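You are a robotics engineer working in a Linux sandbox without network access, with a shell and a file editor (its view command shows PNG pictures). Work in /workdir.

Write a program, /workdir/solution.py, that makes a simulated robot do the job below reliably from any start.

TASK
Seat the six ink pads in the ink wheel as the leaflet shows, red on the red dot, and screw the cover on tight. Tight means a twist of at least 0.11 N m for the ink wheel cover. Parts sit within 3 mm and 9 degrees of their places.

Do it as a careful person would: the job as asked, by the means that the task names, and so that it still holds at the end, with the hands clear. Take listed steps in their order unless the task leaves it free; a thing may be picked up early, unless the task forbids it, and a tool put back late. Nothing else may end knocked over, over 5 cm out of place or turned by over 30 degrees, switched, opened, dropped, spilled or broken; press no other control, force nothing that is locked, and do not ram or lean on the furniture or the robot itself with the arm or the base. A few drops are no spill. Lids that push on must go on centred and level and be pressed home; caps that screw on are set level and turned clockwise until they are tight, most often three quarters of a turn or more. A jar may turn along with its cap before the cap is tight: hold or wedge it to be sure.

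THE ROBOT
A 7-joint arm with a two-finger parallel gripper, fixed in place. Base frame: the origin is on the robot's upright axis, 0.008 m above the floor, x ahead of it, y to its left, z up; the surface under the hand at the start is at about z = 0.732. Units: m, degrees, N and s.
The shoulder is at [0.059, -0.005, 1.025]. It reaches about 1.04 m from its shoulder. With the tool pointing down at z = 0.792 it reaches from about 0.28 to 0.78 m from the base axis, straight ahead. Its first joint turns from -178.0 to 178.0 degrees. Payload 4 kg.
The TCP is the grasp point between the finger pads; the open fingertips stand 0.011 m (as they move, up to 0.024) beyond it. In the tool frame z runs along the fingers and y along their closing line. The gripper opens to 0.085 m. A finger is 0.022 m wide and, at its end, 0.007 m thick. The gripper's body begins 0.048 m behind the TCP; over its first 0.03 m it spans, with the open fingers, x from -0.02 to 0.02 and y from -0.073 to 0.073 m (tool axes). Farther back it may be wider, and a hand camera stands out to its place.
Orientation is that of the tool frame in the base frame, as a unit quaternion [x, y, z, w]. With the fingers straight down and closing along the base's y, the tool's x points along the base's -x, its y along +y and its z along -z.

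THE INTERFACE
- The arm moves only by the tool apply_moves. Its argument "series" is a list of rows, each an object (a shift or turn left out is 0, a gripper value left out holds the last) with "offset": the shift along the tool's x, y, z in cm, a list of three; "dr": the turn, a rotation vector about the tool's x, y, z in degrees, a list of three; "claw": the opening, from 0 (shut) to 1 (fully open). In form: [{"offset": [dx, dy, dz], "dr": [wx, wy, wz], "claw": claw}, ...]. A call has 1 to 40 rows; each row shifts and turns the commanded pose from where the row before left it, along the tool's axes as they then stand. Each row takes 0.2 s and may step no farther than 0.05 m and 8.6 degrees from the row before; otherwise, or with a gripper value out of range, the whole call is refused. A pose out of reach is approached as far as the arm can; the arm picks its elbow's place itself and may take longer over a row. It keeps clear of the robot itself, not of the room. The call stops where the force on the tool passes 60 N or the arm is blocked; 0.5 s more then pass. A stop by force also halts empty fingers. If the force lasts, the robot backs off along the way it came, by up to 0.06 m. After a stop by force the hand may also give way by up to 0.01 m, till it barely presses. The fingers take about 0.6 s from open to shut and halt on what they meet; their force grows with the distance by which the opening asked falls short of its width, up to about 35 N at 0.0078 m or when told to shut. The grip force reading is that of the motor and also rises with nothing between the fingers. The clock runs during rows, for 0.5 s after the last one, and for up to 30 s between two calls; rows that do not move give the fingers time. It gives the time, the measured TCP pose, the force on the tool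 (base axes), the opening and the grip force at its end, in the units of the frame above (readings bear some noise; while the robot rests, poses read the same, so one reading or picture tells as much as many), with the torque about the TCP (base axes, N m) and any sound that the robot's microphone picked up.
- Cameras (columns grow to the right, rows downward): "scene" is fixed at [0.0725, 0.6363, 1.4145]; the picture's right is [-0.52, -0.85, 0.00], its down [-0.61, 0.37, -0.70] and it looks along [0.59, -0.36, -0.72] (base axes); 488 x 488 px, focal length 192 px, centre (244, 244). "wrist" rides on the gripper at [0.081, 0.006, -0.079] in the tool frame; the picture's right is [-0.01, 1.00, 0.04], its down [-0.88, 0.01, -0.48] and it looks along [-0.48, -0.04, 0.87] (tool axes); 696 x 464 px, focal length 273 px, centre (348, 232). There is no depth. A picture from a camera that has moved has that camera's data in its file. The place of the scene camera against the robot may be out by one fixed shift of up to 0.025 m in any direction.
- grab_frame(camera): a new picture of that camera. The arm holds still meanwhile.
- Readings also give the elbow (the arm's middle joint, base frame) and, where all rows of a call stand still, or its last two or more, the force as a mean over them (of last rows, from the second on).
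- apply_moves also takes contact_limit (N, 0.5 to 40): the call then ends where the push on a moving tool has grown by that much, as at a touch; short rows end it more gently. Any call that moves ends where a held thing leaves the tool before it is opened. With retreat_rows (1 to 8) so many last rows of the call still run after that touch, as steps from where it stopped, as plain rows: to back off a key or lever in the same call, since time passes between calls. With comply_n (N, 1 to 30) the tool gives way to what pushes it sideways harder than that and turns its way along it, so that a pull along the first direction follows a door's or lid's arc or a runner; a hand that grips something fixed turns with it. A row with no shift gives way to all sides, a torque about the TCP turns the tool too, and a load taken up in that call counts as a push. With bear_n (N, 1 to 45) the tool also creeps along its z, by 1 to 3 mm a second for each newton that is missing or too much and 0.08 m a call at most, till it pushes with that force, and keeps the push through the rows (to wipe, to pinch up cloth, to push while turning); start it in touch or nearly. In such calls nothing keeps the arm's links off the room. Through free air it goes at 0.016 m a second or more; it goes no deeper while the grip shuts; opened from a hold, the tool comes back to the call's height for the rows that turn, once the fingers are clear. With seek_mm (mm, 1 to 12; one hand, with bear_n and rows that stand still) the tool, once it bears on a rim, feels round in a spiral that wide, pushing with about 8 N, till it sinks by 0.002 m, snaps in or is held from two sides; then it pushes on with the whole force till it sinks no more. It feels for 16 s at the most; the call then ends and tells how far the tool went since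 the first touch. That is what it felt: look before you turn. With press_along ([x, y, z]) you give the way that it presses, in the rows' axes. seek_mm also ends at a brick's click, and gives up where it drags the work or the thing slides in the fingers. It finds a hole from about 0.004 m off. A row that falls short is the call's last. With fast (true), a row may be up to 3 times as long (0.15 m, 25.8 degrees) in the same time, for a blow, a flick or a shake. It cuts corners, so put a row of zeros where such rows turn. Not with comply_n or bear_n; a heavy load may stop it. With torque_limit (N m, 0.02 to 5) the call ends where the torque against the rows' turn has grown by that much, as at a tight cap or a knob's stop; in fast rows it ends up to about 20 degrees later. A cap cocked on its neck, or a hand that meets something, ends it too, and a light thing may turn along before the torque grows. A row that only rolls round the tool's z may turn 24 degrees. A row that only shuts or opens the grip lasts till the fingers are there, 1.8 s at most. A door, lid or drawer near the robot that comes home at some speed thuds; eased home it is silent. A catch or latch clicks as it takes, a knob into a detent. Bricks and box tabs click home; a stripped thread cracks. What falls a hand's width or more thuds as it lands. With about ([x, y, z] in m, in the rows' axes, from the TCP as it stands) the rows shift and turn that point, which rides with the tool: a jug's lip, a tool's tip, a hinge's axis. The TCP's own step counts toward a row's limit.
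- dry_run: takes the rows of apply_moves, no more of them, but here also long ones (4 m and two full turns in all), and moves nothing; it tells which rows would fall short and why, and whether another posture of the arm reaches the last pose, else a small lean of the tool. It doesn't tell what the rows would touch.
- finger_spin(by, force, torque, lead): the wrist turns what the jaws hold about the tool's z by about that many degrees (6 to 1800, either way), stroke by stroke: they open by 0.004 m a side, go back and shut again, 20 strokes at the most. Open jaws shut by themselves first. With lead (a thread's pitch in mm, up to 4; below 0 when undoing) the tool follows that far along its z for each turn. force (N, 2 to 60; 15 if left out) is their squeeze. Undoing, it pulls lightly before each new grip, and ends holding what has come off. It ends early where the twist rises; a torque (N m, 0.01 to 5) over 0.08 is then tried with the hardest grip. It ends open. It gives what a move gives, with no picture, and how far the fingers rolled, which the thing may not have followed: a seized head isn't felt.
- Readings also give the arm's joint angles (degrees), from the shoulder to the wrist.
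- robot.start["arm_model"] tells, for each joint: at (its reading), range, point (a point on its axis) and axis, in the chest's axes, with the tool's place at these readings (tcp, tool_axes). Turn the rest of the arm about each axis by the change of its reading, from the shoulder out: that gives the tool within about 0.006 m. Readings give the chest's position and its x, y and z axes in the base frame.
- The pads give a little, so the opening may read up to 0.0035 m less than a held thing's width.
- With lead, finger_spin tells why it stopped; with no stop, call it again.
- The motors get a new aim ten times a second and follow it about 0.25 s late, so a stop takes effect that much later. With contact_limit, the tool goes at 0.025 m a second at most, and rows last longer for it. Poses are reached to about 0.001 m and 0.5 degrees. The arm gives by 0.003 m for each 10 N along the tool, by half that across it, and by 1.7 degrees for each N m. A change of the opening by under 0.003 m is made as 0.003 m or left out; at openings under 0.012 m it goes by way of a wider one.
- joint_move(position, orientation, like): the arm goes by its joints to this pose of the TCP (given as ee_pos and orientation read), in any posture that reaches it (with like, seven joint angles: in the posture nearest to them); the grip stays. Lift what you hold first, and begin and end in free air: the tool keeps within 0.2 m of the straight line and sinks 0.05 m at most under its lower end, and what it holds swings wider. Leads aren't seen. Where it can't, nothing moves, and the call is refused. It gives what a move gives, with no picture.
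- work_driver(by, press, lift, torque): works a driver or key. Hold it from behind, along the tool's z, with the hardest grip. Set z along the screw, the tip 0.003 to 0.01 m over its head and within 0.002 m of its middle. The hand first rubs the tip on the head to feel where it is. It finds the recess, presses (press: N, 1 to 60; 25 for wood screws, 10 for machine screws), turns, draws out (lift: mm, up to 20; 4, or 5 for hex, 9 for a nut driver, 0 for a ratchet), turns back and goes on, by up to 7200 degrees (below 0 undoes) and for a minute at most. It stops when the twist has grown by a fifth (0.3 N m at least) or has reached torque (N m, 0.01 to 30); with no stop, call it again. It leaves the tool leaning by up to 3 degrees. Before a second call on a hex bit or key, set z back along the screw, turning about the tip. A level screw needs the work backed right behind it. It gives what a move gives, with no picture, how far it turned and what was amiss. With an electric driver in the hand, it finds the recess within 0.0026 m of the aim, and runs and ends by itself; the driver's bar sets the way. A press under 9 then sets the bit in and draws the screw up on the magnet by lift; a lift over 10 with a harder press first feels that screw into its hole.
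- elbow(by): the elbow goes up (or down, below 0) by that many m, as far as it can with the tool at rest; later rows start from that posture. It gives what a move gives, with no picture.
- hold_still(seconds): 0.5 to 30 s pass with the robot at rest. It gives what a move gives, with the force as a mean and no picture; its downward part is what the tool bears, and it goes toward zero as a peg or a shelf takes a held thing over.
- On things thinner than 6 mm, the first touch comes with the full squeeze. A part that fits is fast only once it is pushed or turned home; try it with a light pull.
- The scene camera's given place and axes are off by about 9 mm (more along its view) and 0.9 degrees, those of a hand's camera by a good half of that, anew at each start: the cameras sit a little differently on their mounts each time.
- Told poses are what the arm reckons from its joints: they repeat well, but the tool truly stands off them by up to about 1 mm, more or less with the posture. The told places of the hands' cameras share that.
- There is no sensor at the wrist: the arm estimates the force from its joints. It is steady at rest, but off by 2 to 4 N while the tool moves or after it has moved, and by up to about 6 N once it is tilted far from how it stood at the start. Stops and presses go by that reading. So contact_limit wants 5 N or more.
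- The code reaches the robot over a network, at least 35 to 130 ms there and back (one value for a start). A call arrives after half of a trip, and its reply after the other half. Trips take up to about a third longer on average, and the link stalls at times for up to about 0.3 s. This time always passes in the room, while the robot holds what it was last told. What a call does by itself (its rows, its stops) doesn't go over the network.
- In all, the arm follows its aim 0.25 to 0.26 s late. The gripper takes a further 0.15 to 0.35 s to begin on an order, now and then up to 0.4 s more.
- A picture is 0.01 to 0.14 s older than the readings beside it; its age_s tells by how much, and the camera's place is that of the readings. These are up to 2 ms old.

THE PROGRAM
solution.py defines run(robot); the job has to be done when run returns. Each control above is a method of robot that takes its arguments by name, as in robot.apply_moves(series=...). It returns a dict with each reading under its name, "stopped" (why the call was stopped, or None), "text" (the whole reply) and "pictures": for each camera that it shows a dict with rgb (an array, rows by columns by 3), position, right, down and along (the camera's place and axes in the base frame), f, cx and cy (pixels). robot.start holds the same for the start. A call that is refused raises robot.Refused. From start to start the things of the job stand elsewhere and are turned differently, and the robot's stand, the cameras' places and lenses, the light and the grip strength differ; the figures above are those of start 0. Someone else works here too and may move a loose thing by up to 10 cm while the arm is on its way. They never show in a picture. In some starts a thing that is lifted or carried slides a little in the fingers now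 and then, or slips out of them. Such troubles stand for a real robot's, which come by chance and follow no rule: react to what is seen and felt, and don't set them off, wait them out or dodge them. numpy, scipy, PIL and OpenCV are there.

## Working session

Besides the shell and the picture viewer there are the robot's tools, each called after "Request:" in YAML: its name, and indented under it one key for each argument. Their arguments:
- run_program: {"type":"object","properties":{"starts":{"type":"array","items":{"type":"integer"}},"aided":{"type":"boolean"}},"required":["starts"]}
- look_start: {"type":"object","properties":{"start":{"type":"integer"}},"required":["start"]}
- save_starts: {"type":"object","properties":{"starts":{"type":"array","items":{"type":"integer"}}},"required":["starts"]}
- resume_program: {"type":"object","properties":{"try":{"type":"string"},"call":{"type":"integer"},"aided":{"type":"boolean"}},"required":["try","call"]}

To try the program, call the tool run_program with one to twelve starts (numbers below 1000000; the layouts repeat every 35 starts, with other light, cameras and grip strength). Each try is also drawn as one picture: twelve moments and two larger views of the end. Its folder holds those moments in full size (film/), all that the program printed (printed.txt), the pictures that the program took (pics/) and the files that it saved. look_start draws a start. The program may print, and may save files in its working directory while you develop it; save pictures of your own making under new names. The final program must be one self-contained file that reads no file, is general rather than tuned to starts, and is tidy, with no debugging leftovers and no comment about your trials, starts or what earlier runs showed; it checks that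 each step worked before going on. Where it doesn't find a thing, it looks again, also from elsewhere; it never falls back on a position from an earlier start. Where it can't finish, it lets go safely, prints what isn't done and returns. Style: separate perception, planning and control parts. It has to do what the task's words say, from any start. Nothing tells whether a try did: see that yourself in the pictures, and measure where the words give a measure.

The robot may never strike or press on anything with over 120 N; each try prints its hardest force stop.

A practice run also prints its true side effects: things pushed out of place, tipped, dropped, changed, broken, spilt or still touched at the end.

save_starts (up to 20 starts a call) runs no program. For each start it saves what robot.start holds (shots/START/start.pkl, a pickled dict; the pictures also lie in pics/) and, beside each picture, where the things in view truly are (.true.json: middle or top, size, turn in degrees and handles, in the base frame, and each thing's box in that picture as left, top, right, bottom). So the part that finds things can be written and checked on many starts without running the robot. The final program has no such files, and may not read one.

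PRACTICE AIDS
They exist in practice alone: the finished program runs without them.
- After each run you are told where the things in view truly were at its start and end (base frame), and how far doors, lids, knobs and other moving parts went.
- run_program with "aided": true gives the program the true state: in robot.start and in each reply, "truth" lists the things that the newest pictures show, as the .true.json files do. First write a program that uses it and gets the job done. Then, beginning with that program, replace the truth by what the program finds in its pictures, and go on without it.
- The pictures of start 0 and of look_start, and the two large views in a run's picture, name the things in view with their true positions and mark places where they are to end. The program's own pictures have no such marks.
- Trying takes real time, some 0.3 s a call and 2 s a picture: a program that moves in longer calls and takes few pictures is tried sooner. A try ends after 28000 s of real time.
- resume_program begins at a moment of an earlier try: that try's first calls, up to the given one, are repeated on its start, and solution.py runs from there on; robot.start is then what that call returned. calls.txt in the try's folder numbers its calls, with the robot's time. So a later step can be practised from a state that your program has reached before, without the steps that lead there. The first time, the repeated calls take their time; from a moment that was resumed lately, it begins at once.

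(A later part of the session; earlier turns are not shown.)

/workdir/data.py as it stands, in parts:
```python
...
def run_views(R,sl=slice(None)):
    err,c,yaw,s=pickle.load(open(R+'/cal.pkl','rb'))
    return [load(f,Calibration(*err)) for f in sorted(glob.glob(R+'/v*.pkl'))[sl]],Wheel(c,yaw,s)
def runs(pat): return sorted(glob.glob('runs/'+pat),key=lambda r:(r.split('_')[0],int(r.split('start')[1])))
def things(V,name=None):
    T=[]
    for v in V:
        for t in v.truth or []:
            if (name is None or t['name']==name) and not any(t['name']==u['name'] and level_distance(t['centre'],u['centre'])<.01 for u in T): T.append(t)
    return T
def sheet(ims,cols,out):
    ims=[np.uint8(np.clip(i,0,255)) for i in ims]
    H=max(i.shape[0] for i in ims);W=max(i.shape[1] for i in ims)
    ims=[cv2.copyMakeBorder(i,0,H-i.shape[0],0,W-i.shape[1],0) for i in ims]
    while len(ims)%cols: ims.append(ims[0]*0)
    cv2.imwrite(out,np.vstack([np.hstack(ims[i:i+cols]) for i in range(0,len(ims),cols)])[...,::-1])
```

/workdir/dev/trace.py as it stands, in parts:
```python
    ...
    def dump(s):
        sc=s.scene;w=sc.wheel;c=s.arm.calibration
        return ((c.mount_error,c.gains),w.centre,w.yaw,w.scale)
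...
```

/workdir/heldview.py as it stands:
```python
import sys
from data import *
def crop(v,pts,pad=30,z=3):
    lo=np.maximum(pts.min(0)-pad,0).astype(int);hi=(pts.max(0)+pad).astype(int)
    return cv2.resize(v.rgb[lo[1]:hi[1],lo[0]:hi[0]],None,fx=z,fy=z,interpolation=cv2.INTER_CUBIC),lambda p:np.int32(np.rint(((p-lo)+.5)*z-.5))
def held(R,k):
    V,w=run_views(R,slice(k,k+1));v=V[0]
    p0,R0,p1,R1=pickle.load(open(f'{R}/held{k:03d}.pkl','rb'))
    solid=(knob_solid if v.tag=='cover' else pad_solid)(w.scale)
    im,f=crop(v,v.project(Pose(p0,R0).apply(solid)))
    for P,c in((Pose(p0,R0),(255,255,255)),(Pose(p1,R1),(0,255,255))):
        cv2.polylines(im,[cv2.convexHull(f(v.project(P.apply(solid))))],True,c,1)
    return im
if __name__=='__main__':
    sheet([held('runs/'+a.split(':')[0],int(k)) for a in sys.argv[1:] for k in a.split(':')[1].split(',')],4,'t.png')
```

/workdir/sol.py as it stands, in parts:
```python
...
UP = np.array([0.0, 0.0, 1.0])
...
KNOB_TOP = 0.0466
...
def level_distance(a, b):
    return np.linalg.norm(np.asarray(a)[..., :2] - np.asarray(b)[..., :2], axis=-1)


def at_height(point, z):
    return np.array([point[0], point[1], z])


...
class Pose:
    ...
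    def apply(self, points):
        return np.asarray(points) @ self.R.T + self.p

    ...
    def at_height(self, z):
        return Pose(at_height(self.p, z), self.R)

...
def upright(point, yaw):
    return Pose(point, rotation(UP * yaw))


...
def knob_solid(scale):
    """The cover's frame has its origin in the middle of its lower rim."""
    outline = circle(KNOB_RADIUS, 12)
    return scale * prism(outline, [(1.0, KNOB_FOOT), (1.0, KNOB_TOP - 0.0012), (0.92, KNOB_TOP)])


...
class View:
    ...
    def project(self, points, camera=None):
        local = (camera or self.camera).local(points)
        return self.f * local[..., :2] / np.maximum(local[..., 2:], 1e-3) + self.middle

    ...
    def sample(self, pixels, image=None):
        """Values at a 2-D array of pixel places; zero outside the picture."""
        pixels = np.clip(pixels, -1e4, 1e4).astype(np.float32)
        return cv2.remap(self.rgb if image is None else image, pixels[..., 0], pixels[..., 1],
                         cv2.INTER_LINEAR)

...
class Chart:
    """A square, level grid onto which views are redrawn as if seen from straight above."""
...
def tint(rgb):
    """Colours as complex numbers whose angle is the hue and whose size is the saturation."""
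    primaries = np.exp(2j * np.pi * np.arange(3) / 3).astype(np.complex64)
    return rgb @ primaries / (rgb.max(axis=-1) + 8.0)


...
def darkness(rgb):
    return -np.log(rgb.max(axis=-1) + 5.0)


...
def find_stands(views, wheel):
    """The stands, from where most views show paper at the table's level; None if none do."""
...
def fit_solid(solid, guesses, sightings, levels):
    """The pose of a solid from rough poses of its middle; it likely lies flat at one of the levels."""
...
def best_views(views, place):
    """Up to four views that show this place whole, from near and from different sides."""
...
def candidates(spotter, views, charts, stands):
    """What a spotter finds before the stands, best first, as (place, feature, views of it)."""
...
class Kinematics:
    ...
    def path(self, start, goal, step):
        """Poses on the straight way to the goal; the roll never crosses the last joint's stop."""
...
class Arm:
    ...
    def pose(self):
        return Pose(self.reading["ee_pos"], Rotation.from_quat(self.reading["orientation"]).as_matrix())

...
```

```bash
cd /workdir && cat > t4.py <<'E'
from data import *
from heldview import crop
R='runs/018_start30';V,w=run_views(R,slice(135,138));st=find_stands(run_views(R,slice(3,18))[0],w)
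solid=knob_solid(w.scale);ims=[]
for place,_,shown in itertools.islice(candidates(spot_dark,V,[Chart((.553,.005,w.mat_z+.036*w.scale),.15,.002)],st),4):
    f=fit_solid(solid,[upright(place,y) for y in (0,10,20)],[(v,darkness(v.rgb)) for v in shown],w.levels);print(place,f.support,f.pose.p,f.pose.tilt)
P=upright((.553,.005,w.mat_z),60)
for v in V:
    im,g=crop(v,v.project(P.apply(solid)),25,4);ims.append(im*2)
ims+=[cv2.resize(v.rgb,None,fx=.6,fy=.6) for v in V]
sheet(ims,3,'t.png')
E
python t4.py
```

```text
[ 0.515 -0.133  0.786] 0.2786420458519902 [ 0.517 -0.12   0.75 ] 13.40746790303856
[ 0.559 -0.001  0.786] 0.7597050486226973 [0.553 0.005 0.752] 4.113644474361585e-07
[ 0.573 -0.131  0.786] 0.2499808662830617 [ 0.564 -0.133  0.745] 1.7358426341247868e-07
[0.665 0.111 0.786] 0.22831748363962698 [0.672 0.108 0.745] 1.3214510264841198e-07
```

View /workdir/t.png

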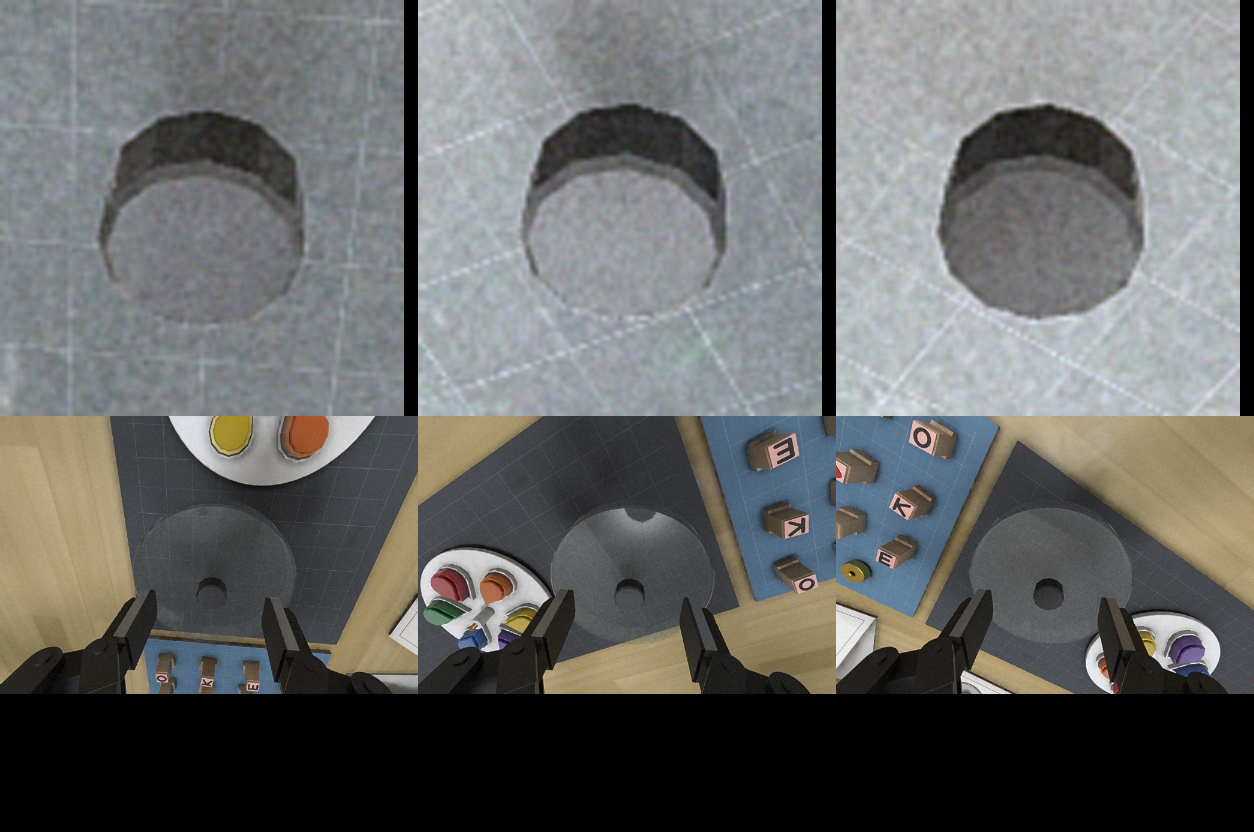

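```bash
cd /workdir && cat > t1.py <<'E'
from data import *
import sol,sys
from multiprocessing import Pool
def work(R):
    M=[l.split() for l in open(R+'/moves.txt') if ' PIC ' in l]
    if '/011' in R: ov=[0,12]
    else:
        ts=[int(m[2]) for m in M if len(m)>3 and 'take_stock' in m[3]];ov=[ts[0]-9,ts[min(5,len(ts)-1)]]
    V,w=run_views(R,slice(ov[0],ov[-1]+1));st=find_stands(V,w);solid=knob_solid(w.scale);out=[];sets=[V,V[9:]]
    if R.endswith('018_start30'): sets+=[run_views(R,slice(138,k))[0] for k in (144,152,158)]
    for U in sets:
      T=things(U);found=False
      for i,(place,colour,shown) in enumerate(candidates(spot_dark,U,[Chart(at_height(w.centre,w.mat_z+.036*w.scale),.55,.003)],st)):
        f=fit_solid(solid,[upright(place,y) for y in (0,10,20)],[(v,darkness(v.rgb)) for v in shown],w.levels)
        m=f.pose.apply(w.scale*np.array((0,0,.0233)));t=min(T,key=lambda t:level_distance(t['centre'],m));d=1000*level_distance(t['centre'],m)
        P=[v.sample(v.project(f.pose.apply(w.scale*Chart(KNOB_TOP*UP,.005,.001).points))) for v in shown]
        good=t['name']=='ink wheel cover' and d<8
        if good and found: continue
        found|=good
        out.append((R[5:],len(U),good,t['name'],round(f.support,2),round(1000*(f.pose.p[2]-w.table_z),1),round(f.pose.tilt),'rank',i,'tint',round(float(abs(tint(np.array(P)).mean())),2),len(shown),round(float(np.median([np.ptp(np.percentile(darkness(p),(5,95))) for p in P])),2)))
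      c=[t for t in T if t['name']=='ink wheel cover']
      if not found: out.append((R[5:],len(U),True,'MISSING',0,0,0,'views',len(best_views(U,np.array(c[0]['centre'])+.015*UP)) if c else -1,0,0,0,0))
    return out
if __name__=='__main__':
    cv2.setNumThreads(1)
    O=sum(Pool(2).map(work,[R for R in runs('01[13-8]*') if os.path.exists(R+'/cal.pkl')],1),[]);pickle.dump(O,open('cands.pkl','wb'))
    print('TRUE weak');[print(*o) for o in O if o[2] and (o[4]<.85 or o[5]<3 or o[8]>3 or o[10]>.13 or o[-1]>.25)]
    print('FALSE strong');[print(*o) for o in O if not o[2] and o[4]>.45 and o[5]>-8]
E
OMP_NUM_THREADS=1 python t1.py
```

```text
TRUE weak
011_start3 4 True MISSING 0 0 0 views 1 0 0 0 0
011_start8 13 True ink wheel cover 0.91 6.5 0 rank 0 tint 0.01 3 1.19
011_start8 4 True MISSING 0 0 0 views 1 0 0 0 0
011_start10 13 True MISSING 0 0 0 views 1 0 0 0 0
011_start10 4 True MISSING 0 0 0 views 1 0 0 0 0
011_start14 4 True ink wheel cover 0.96 6.5 0 rank 4 tint 0.04 2 0.13
011_start15 13 True ink wheel cover 0.98 6.5 0 rank 0 tint 0.05 2 1.38
011_start15 4 True MISSING 0 0 0 views 1 0 0 0 0
011_start19 4 True MISSING 0 0 0 views 1 0 0 0 0
011_start20 4 True MISSING 0 0 0 views 1 0 0 0 0
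011_start21 13 True MISSING 0 0 0 views 1 0 0 0 0
011_start21 4 True MISSING 0 0 0 views 1 0 0 0 0
018_start30 6 True ink wheel cover 0.76 6.5 0 rank 1 tint 0.04 3 0.07
018_start30 14 True ink wheel cover 0.59 6.5 0 rank 3 tint 0.04 4 0.09
018_start30 20 True MISSING 0 0 0 views 4 0 0 0 0
FALSE strong
011_start2 4 False letter t block 0.52 0.0 0 rank 2 tint 0.03 2 0.59
011_start2 4 False heart block 0.47 6.8 36 rank 4 tint 0.2 2 0.24
011_start8 4 False heart block 0.48 4.4 36 rank 3 tint 0.22 2 0.15
011_start14 4 False letter y block 0.68 13.7 48 rank 5 tint 0.14 2 0.18
011_start19 4 False heart block 0.5 2.2 39 rank 1 tint 0.2 2 0.38
011_start20 4 False heart block 0.5 6.2 37 rank 2 tint 0.24 2 0.69
011_start21 13 False clamp frame 0.53 2.8 46 rank 0 tint 0.08 3 0.04
011_start21 13 False clamp frame 0.5 7.9 41 rank 3 tint 0.1 2 0.07
014_start2 15 False type holder 0.68 11.3 46 rank 5 tint 0.12 3 0.08
014_start9 15 False clamp frame 0.6 9.6 50 rank 4 tint 0.13 3 0.07
015_start12 15 False letter y block 0.51 -6.0 33 rank 1 tint 0.16 4 0.6
016_start18 6 False letter o block 0.46 0.8 26 rank 3 tint 0.18 3 0.37
016_start21 15 False clamp frame 0.48 0.5 40 rank 1 tint 0.08 3 0.04
016_start27 6 False petal ink pad 0.5 9.5 45 rank 1 tint 0.64 2 0.31
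017_start28 15 False type holder 0.64 12.0 47 rank 1 tint 0.1 2 0.14
017_start28 6 False type holder 0.64 12.0 47 rank 1 tint 0.1 2 0.14
017_start29 15 False ink wheel leaflet 0.54 11.9 23 rank 3 tint 0.07 2 0.21
018_start28 15 False type holder 0.66 13.2 48 rank 1 tint 0.1 2 0.12
018_start28 6 False type holder 0.66 13.2 48 rank 1 tint 0.1 2 0.12
018_start30 20 False petal ink pad 0.67 0.0 0 rank 1 tint 0.36 4 0.08
018_start31 15 False thumb nut 0.5 -0.0 0 rank 1 tint 0.1 2 0.29
```

```bash
cd /workdir && cat build.sh && wc -l src/*.py && ls
```

```text
#!/bin/bash
# usage: build.sh [dev wrapper files...]
cd /workdir; cat src/[0-9]*.py > sol.py; cat sol.py "$@" > solution.py
   19 src/0_head.py
  216 src/1_geometry.py
  140 src/2_views.py
  188 src/3_wheel.py
  154 src/4_table.py
  201 src/5_fit.py
   88 src/6_kinematics.py
  261 src/7_planning.py
  506 src/8_arm.py
  116 src/9_job.py
 1889 total
brief.py
build.sh
cal0.py
cands.pkl
common.py
data.py
dev
ed.py
exp1.py
exp2.py
exp3.py
exp4.py
exp5.py
exp6.py
heldview.py
loc_eval.py
locset.py
ov.txt
overview.py
padset.py
pics
runs
shots
show.py
slides.py
sol.py
solution.py
src
start0
stats.py
survey_eval.py
t.png
t.py
t1.py
t2.py
t3.py
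t3.txt
t3a.txt
t3b.txt
t3c.txt
t4.py
truth.py
tz.py
versions
vs.py
x5.npy
```

```bash
cd /workdir && cat src/0_head.py src/1_geometry.py src/2_views.py src/3_wheel.py
```

```text
"""Seat six ink pads in the ink wheel as its leaflet shows, then screw the cover on.

The file has five parts: geometry, perception, planning, control and the job itself.
Lengths are in metres and angles in degrees. The parts' sizes are given at nominal
scale; their true scale is measured on the wheel.
"""
import itertools
from collections import Counter
from contextlib import suppress
from dataclasses import dataclass, field, replace
from functools import cached_property, lru_cache

import cv2
import numpy as np
from scipy import ndimage
from scipy.optimize import least_squares, linear_sum_assignment
from scipy.spatial import ConvexHull
from scipy.spatial.transform import Rotation

# =====================================================================================
# Geometry
# =====================================================================================

UP = np.array([0.0, 0.0, 1.0])
TABLE_HINT = 0.732          # rough height of the table, only to begin the search

WHEEL_RADIUS = 0.086
PLATE_HEIGHT = 0.0118
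POCKET_DISTANCE = 0.0555    # from the stud to the middle of a pocket's round end
POCKET_WALL = 0.006
DOT_RADIUS = 0.0087
STUD_HEIGHT = 0.032         # above the plate

MAT_HEIGHT = 0.0065
CLUTTER_HEIGHT = 0.032      # of the other kit's tallest parts
STAND_SLOPE = 1.75          # rise of a leaflet for each unit that it leans back

PAD_RADIUS = 0.015
PAD_WIDTH = 0.0291         # across two parallel faces
PAD_TIP = 0.026
PAD_BODY = 0.0158
PAD_HEIGHT = 0.020
PAD_MIDDLE = np.array([-0.002, 0.0, 0.010])

COVER_HEIGHT = 0.027
KNOB_RADIUS = 0.0148
KNOB_WIDTH = 0.0286
KNOB_FOOT = 0.032
KNOB_TOP = 0.0466
KNOB_MIDDLE = np.array([0.0, 0.0, 0.039])
THREAD_PITCH = 0.00125
THREAD_DEPTH = 0.0037
TIGHT_TWIST = 0.11          # N m

MAX_OPENING = 0.085
CAMERA_IN_TOOL = (0.081, 0.006, -0.079)


def wrap(angle):
    return (angle + 180.0) % 360.0 - 180.0


def bearing(vector):
    return float(np.degrees(np.arctan2(vector[1], vector[0])))


def direction(angle):
    """Level unit vector(s) with this bearing."""
    a = np.radians(angle)
    return np.stack([np.cos(a), np.sin(a), np.zeros_like(a)], axis=-1)


def circle(radius, count):
    return radius * direction(np.arange(count) * 360.0 / count)


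def unit(vector):
    return vector / np.maximum(np.linalg.norm(vector, axis=-1, keepdims=True), 1e-12)


def level_distance(a, b):
    return np.linalg.norm(np.asarray(a)[..., :2] - np.asarray(b)[..., :2], axis=-1)


def at_height(point, z):
    return np.array([point[0], point[1], z])


def rotation(vector):
    """Rotation matrix of a rotation vector in degrees."""
    return cv2.Rodrigues(np.radians(np.asarray(vector, float)))[0]


def rotation_vector(matrix):
    return Rotation.from_matrix(matrix).as_rotvec(degrees=True)


def angle_between(a, b):
    return float(np.degrees(np.arctan2(np.linalg.norm(np.cross(a, b)), np.dot(a, b))))


def swing(a, b):
    """Rotation vector of the shortest turn from a to b."""
    return unit(np.cross(a, b)) * angle_between(a, b)


class Pose:
    """A rigid frame: axes in the columns of R, origin at p."""

    def __init__(self, p=(0.0, 0.0, 0.0), R=None):
        self.p = np.array(p, float)
        self.R = np.eye(3) if R is None else np.array(R, float)

    def __matmul__(self, other):
        return Pose(self.p + self.R @ other.p, self.R @ other.R)

    def inverse(self):
        return Pose(-self.R.T @ self.p, self.R.T)

    def apply(self, points):
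        return np.asarray(points) @ self.R.T + self.p

    def local(self, points):
        return (np.asarray(points) - self.p) @ self.R

    def shifted(self, offset):
        return Pose(self.p + offset, self.R)

    def at_height(self, z):
        return Pose(at_height(self.p, z), self.R)

    def nudged(self, step):
        """Moved along its own axes by step[:3] millimetres and step[3:] degrees."""
        return self @ Pose(np.asarray(step[:3]) / 1000.0, rotation(step[3:6]))

    @property
    def yaw(self):
        return bearing(self.R[:, 0])

    @property
    def tilt(self):
        return angle_between(self.R[:, 2], UP)


def upright(point, yaw):
    return Pose(point, rotation(UP * yaw))


def prism(outline, levels):
    """Corners of a convex solid: the outline at each (shrink, height) level."""
    return np.vstack([outline * shrink + UP * z for shrink, z in levels])


def pad_outline():
    """A pad's frame has its origin under the round end's middle, the tip toward -x."""
    return np.vstack([PAD_RADIUS * direction(np.arange(-120.0, 121.0, 30.0)), [-PAD_TIP, 0.0, 0.0]])


def pad_solid(scale):
    return scale * prism(pad_outline(), [(1.0, 0.0012), (1.005, PAD_BODY), (0.88, PAD_HEIGHT - 0.0012)])


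def knob_solid(scale):
    """The cover's frame has its origin in the middle of its lower rim."""
    outline = circle(KNOB_RADIUS, 12)
    return scale * prism(outline, [(1.0, KNOB_FOOT), (1.0, KNOB_TOP - 0.0012), (0.92, KNOB_TOP)])


def tip_reach(opening):
    """How far the fingertips stand beyond the TCP at this opening."""
    return float(np.sqrt(0.057 ** 2 - (opening / 2 - 0.005) ** 2)) - 0.033


def box(xs, ys, zs):
    return np.array(list(itertools.product(xs, ys, zs)))


def finger_solids(opening):
    """Convex solids, in the tool's frame, that enclose both fingers."""
    half, tip = opening / 2, tip_reach(opening)
    finger = [
        box((-0.011, 0.011), (half, half + 0.0075), (tip - 0.038, tip)),
        np.vstack([box((-0.008, 0.008), (half + 0.007, half + 0.013), (tip - 0.006,)),
                   box((-0.008, 0.008), (half + 0.007, half + 0.016), (tip - 0.038,))]),
        np.vstack([box((-0.0135, 0.0135), (half, half + 0.020), (tip - 0.038,)),
                   box((-0.020, 0.020), (0.0, half + 0.045), (tip - 0.075,))])]
    return finger + [solid * (1, -1, 1) for solid in finger]


def body_solids():
    """Convex solids, in the tool's frame, that enclose the gripper's body, its camera and the wrist."""
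    return [box((-0.02, 0.02), (-0.073, 0.073), (-0.09, -0.048)),
            box((-0.04, 0.112), (-0.047, 0.047), (-0.17, -0.06)),
            box((-0.08, 0.0), (-0.047, 0.047), (-0.2, -0.12)),
            prism(circle(0.05, 8), [(1.0, -0.1), (1.0, -0.36)])]


def lowest(pose, solids):
    return pose.apply(np.vstack(solids))[:, 2].min()


@dataclass(frozen=True)
class Wheel:
    """The wheel: the middle of its plate's top, the red dot's bearing and the kit's scale."""
    centre: np.ndarray
    yaw: float
    scale: float

    @property
    def frame(self):
        return upright(self.centre, self.yaw)

    @property
    def radius(self):
        return WHEEL_RADIUS * self.scale

    @property
    def mat_z(self):
        return self.centre[2] - PLATE_HEIGHT * self.scale

    @property
    def table_z(self):
        return self.mat_z - MAT_HEIGHT

    @property
    def levels(self):
        """The heights at which a thing can lie flat."""
        return self.table_z, self.mat_z, self.centre[2]

    def seat(self, slot):
        """A seated pad's pose; slots count clockwise from the red dot."""
        yaw = self.yaw - 60.0 * slot
        return upright(self.centre + POCKET_DISTANCE * self.scale * direction(yaw), yaw)


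# =====================================================================================
# Perception
# =====================================================================================

@dataclass(frozen=True)
class Calibration:
    """A camera's mounting error (mm and degrees, in its own axes) and its white balance."""
    mount_error: tuple = (0.0,) * 6
    gains: tuple = (1.0,) * 3


class View:
    """One picture, with its camera's pose and, for the hand's camera, the hand's state."""

    def __init__(self, picture, tool=None, opening=None, calibration=Calibration()):
        axes = np.column_stack([picture["right"], picture["down"], picture["along"]])
        self.told = Pose(picture["position"], Rotation.from_matrix(axes).as_matrix())
        self.raw = np.asarray(picture["rgb"], np.uint8)
        self.f = picture["f"]
        self.middle = np.array([picture["cx"], picture["cy"]]) - 0.5
        self.tool, self.opening = tool, opening
        self.correct(calibration)

    def correct(self, calibration):
        """Set the true colours and camera pose, and mark the pixels that the fingers leave free."""
        self.rgb = np.minimum(self.raw * np.float32(calibration.gains), np.float32(255.0))
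        self.camera = self.told.nudged(calibration.mount_error)
        self.free = np.ones(self.raw.shape[:2], np.uint8)
        if self.tool is not None:
            fingers = self.silhouette(finger_solids(self.opening), self.tool)
            self.free -= cv2.dilate(fingers, np.ones((5, 5), np.uint8))

    def project(self, points, camera=None):
        local = (camera or self.camera).local(points)
        return self.f * local[..., :2] / np.maximum(local[..., 2:], 1e-3) + self.middle

    def on_plane(self, pixels, z, camera=None):
        """Where the rays through these pixels meet the level plane at z."""
        camera = camera or self.camera
        flat = (np.asarray(pixels, float) - self.middle) / self.f
        rays = np.concatenate([flat, np.ones_like(flat[..., :1])], axis=-1) @ camera.R.T
        return camera.p + rays * (z - camera.p[2]) / np.minimum(rays[..., 2:], -1e-3)

    def sample(self, pixels, image=None):
        """Values at a 2-D array of pixel places; zero outside the picture."""
        pixels = np.clip(pixels, -1e4, 1e4).astype(np.float32)
        return cv2.remap(self.rgb if image is None else image, pixels[..., 0], pixels[..., 1],
                         cv2.INTER_LINEAR)

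    def shows(self, pixels):
        """Which pixels lie within the picture and clear of the fingers."""
        rows, columns = self.free.shape
        x, y = np.moveaxis(np.rint(np.clip(pixels, -1, 1e4)).astype(int), -1, 0)
        within = (x >= 1) & (x < columns - 1) & (y >= 1) & (y < rows - 1)
        return within & (self.free[y.clip(0, rows - 1), x.clip(0, columns - 1)] > 0)

    def detail(self, points):
        """How well the ground is seen at these points: better from near and from above."""
        sight = self.camera.p - points
        return sight[..., 2] ** 2 / (sight ** 2).sum(axis=-1) ** 2

    def silhouette(self, solids, pose):
        mask = np.zeros(self.rgb.shape[:2], np.uint8)
        for solid in solids:
            corners = np.clip(self.project(pose.apply(solid)), -2e3, 2e3)
            cv2.fillConvexPoly(mask, cv2.convexHull(np.rint(corners * 16).astype(np.int32)), 1,
                               shift=4)
        return mask


class Chart:
    """A square, level grid onto which views are redrawn as if seen from straight above."""

    def __init__(self, centre, half, step):
        self.step = step
        self.size = int(round(2 * half / step)) + 1
        self.corner = np.asarray(centre) - (half, half, 0.0)
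        self.points = self.point(np.dstack(np.meshgrid(*[np.arange(self.size)] * 2)))

    def point(self, cells):
        cells = np.asarray(cells, float)
        return self.corner + self.step * np.concatenate([cells, 0 * cells[..., :1]], axis=-1)

    def cell(self, points):
        cells = np.rint((np.asarray(points)[..., :2] - self.corner[:2]) / self.step)
        return cells.astype(int).clip(0, self.size - 1)

    def read(self, image, points):
        cells = self.cell(points)
        return image[cells[..., 1], cells[..., 0]]

    def draw(self, view):
        """The view's colours on the grid, and which cells it shows."""
        pixels = view.project(self.points)
        return view.sample(pixels), view.shows(pixels)

    def disc(self, radius):
        size = 2 * int(round(radius / self.step)) + 1
        return cv2.getStructuringElement(cv2.MORPH_ELLIPSE, (size, size))


def peaks(score, spacing, least, count):
    """The highest local maxima of an image as (value, (column, row)), best first."""
    score, found = score.astype(np.float32), []
    while len(found) < count:
        _, best, _, cell = cv2.minMaxLoc(score)
        if best < least:
            break
        found.append((best, cell))
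        cv2.circle(score, cell, int(spacing), float(least) - 1.0, -1)
    return found


# ---- colours ------------------------------------------------------------------------

HUES = {"red": 0.0, "orange": 21.0, "yellow": 49.0, "green": 132.0, "blue": 225.0, "purple": 263.0}
BOARD_HUE = 210.0


def tint(rgb):
    """Colours as complex numbers whose angle is the hue and whose size is the saturation."""
    primaries = np.exp(2j * np.pi * np.arange(3) / 3).astype(np.complex64)
    return rgb @ primaries / (rgb.max(axis=-1) + 8.0)


def inkiness(rgb, colour):
    """From 0 to 1, how much each colour has this tint."""
    turned = tint(rgb) / colour
    return np.float32(np.clip(turned.real - 1.5 * abs(turned.imag), 0.0, 1.0))


def darkness(rgb):
    return -np.log(rgb.max(axis=-1) + 5.0)


def hue_misses(tints, shift=0.0):
    """Degrees by which each tint (columns) misses each ink's hue (rows)."""
    return abs(wrap(np.angle(tints, deg=True) - shift - np.array(list(HUES.values()))[:, None]))


# ---- the wheel ----------------------------------------------------------------------

def spot_wheel(view, z):
    """Places, best first with their scores, where a view shows a pale disc on dark ground."""
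    chart = Chart((0.0, 0.0, z), 1.0, 0.005)
    rgb, shown = chart.draw(view)
    shown = shown.astype(np.float32)
    paleness = np.log(rgb.min(axis=2) + 10.0) * shown
    offsets = Chart((0.0, 0.0, 0.0), 0.13, chart.step).points
    radius = np.linalg.norm(offsets, axis=2)
    sector = np.floor(np.arctan2(offsets[..., 1], offsets[..., 0]) / np.pi * 4) % 8

    def mean_over(cells):
        kernel = cells.astype(np.float32) / cells.sum()
        share = cv2.filter2D(shown, -1, kernel)
        return np.where(share > 0.4, cv2.filter2D(paleness, -1, kernel) / (share + 1e-6), np.nan)

    contrasts = [mean_over((sector == k) & (radius > 0.03) & (radius < 0.078))
                 - mean_over((sector == k) & (radius > 0.095) & (radius < 0.118))
                 for k in range(8)]
    score = np.sort(np.nan_to_num(contrasts), axis=0)[:6].mean(axis=0)
    distance = np.linalg.norm(chart.points[..., :2], axis=2)
    score[(distance < 0.3) | (distance > 0.9)] = 0.0
    return [(value, chart.point(cell)) for value, cell in peaks(score, 30, 0.25, 2)]


def fit_circle(points, radius=None):
    """Middle and radius of the level circle through most of the points, and their misses."""
    xy = points[:, :2]
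    best, rng = None, np.random.default_rng(0)
    for _ in range(60):
        three = xy[rng.choice(len(xy), 3, replace=False)]
        terms = np.linalg.lstsq(np.c_[2 * three, np.ones(3)], (three ** 2).sum(axis=1), rcond=None)[0]
        distances = np.linalg.norm(xy - terms[:2], axis=1)
        size = radius or np.linalg.norm(three[0] - terms[:2])
        cost = np.minimum(abs(distances - size), 0.002).sum()
        if best is None or cost < best[0]:
            best = cost, np.r_[terms[:2], size]

    def misses(x):
        return np.linalg.norm(xy - x[:2], axis=1) - (radius or x[2])

    x = least_squares(misses, best[1], loss="cauchy", f_scale=0.0004, x_scale=0.001).x
    return at_height(x, points[0, 2]), radius or x[2], misses(x)


def trace_rim(view, centre, radius, search):
    """Pixels, with their outward normals, where the plate's pale top ends against the ground."""
    spokes = direction(np.arange(0.0, 360.0, 2.0))
    spokes = spokes[spokes @ (view.camera.p - centre) < radius]
    guess = view.project(centre + radius * spokes)
    outward = view.project(centre + (radius + 0.001) * spokes) - guess
    pixels_per_metre = 1000.0 * np.linalg.norm(outward, axis=1)
    outward = unit(outward)
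    span = np.maximum(search * pixels_per_metre, 2.5)
    steps = np.arange(-span.max() - 5.0, span.max() + 5.0, 0.5)
    lines = guess[:, None] + steps[:, None] * outward[:, None]
    paleness = view.sample(lines).min(axis=2)
    shown = ndimage.minimum_filter1d(view.shows(lines), 19, axis=1)
    fall = ndimage.correlate1d(np.log(paleness + 10.0), np.r_[[1 / 8] * 8, 0.0, [-1 / 8] * 8], axis=1)
    fall = fall * shown * (abs(steps) <= span[:, None])
    rough = steps[fall.argmax(axis=1)]
    slope = np.maximum(-np.gradient(paleness, axis=1), 0.0) ** 2 * (abs(steps - rough[:, None]) <= 2.5)
    exact = slope @ steps / (slope.sum(axis=1) + 1e-9)
    good = fall.max(axis=1) > max(0.15, 0.4 * np.percentile(fall.max(axis=1), 80))
    return (guess + exact[:, None] * outward)[good], outward[good]


@dataclass
class Rim:
    """The wheel's outline in one view, as a circle on an assumed plane and as pixels."""
    centre: np.ndarray
    radius: float
    pixels: np.ndarray
    outward: np.ndarray


def find_rim(view, centre, radius, search):
    for span in (search, 0.002):
        pixels, outward = trace_rim(view, centre, radius, span)
        if len(pixels) < 40:
            return None
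        centre, radius, misses = fit_circle(view.on_plane(pixels, centre[2]))
        if not 0.7 < radius / WHEEL_RADIUS < 1.4:
            return None
    good = abs(misses) < 0.0015
    return Rim(centre, radius, pixels[good], outward[good]) if good.sum() >= 40 else None


def find_dot(view, rim):
    """The red dot's middle on the rim's plane; None unless the view shows all of it."""
    scale = rim.radius / WHEEL_RADIUS
    chart = Chart(rim.centre, rim.radius, 0.0005)
    rgb, shown = chart.draw(view)
    band = abs(level_distance(chart.points, rim.centre) - POCKET_DISTANCE * scale) < 0.016
    redness = (rgb[..., 0] - rgb[..., 1]) / (rgb[..., 0] + 10.0)
    count, _, stats, middles = cv2.connectedComponentsWithStats(np.uint8((redness > 0.35) & band & shown))
    area = np.pi * (DOT_RADIUS * scale / chart.step) ** 2
    dots = [chart.point(middles[k]) for k in range(1, count) if 0.65 < stats[k, 4] / area < 1.3]
    whole = len(dots) == 1 and view.shows(view.project(dots[0] + circle(1.1 * DOT_RADIUS * scale, 16))).all()
    return dots[0] if whole else None


def white_balance(sightings):
    """Gains that make the wheel's plate grey."""
    samples = []
    for view, rim, _ in sightings:
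        chart = Chart(rim.centre, 0.65 * rim.radius, 0.002)
        samples.append(view.sample(view.project(chart.points), view.raw).reshape(-1, 3))
    samples = np.vstack(samples).astype(float)
    samples = samples[(samples.max(axis=1) < 245) & (samples.min(axis=1) > 40)]
    cast = np.median(samples / samples.mean(axis=1, keepdims=True), axis=0)
    return tuple(cast.max() / cast)


def calibrate(sightings, plate_z=None):
    """Solve for the hand camera's errors and the wheel from (view, rim, dot pixel) triples.

    plate_z is the plate's height as found by touch. Returns the calibration, the wheel
    and the misfit of the worst view in millimetres.
    """
    view, rim, dot = sightings[0]
    yaw = bearing(view.on_plane(dot, rim.centre[2]) - rim.centre)
    first = np.r_[np.zeros(6), 1000 * rim.centre, yaw, 100 * rim.radius / WHEEL_RADIUS, 0.0]

    def wheel_of(x):
        return Wheel(x[6:9] / 1000, x[9], x[10] / 100)

    def misfits(x):
        wheel, glare = wheel_of(x), x[11]
        z = wheel.centre[2]
        for view, rim, dot in sightings:
            camera = view.told.nudged(x[:6])
            edge = view.on_plane(rim.pixels - glare * rim.outward, z, camera)
            yield (1000 * (level_distance(edge, wheel.centre) - wheel.radius),
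                   1000 * (view.on_plane(dot, z, camera) - wheel.seat(0).p)[:2])

    def residuals(x):
        touch = 0.0 if plate_z is None else 10.0 * (x[8] - 1000 * plate_z)
        parts = [np.r_[np.sign(edge) * 0.3 * np.sqrt(2 * np.hypot(1, edge / 0.3) - 2), 4 * dot]
                 for edge, dot in misfits(x)]
        return np.concatenate(parts + [x[:3] / 4, x[3:6] / 0.5, [x[11] / 0.5, touch]])

    x = least_squares(residuals, first).x
    worst = max(max(np.percentile(abs(edge), 80), np.linalg.norm(dot)) for edge, dot in misfits(x))
    return Calibration(tuple(x[:6]), white_balance(sightings)), wheel_of(x), worst


def pocket_walls():
    """Points just inside, on top of and just outside the six pockets' walls, in the wheel's frame."""
    corners = pad_outline()
    sides = np.roll(corners, -1, axis=0) - corners
    wall = np.array([[corner + share * side + gap * unit(np.cross(side, UP)) for gap in (0.0012, 0.003, 0.0048)]
                     for corner, side in zip(corners, sides)
                     for share in np.linspace(0.2, 0.8, int(np.linalg.norm(side) / 0.003))])
    return np.vstack([Wheel(UP * POCKET_WALL, 0.0, 1.0).seat(slot).apply(wall) for slot in range(6)])


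def refind_wheel(view, wheel, search):
    """The wheel's place by its rim and pockets, within `search` of where it was; None if it's gone."""
    centre = wheel.centre
    for span in (search, 0.002):
        pixels, _ = trace_rim(view, centre, wheel.radius, span)
        if len(pixels) < 25:
            return None
        centre, _, misses = fit_circle(view.on_plane(pixels, centre[2]), wheel.radius)
    if (abs(misses) < 0.0006).sum() < max(25, 0.6 * len(misses)):
        return None
    walls, dark = wheel.scale * pocket_walls(), darkness(view.rgb)

    def match(yaw):
        pixels = view.project(upright(centre, yaw).apply(walls))
        ridge = (view.sample(pixels, dark) @ (0.5, -1.0, 0.5))[view.shows(pixels).all(axis=1)]
        return np.clip(ridge, -0.3, 0.3).sum()

    yaw = max(wheel.yaw + np.arange(-30.0, 30.0, 0.25), key=match)
    return replace(wheel, centre=centre, yaw=yaw)


def turned_to_red(view, wheel, red):
    """The wheel, with its first slot where this view shows the red dot or the red pad."""
    def miss(slot):
        pixels = view.project(wheel.seat(slot).apply(Chart(0.004 * UP, 0.003, 0.001).points))
        return abs(tint(view.sample(pixels)).mean() - red)

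    return replace(wheel, yaw=wheel.seat(min(range(6), key=miss)).yaw)
```

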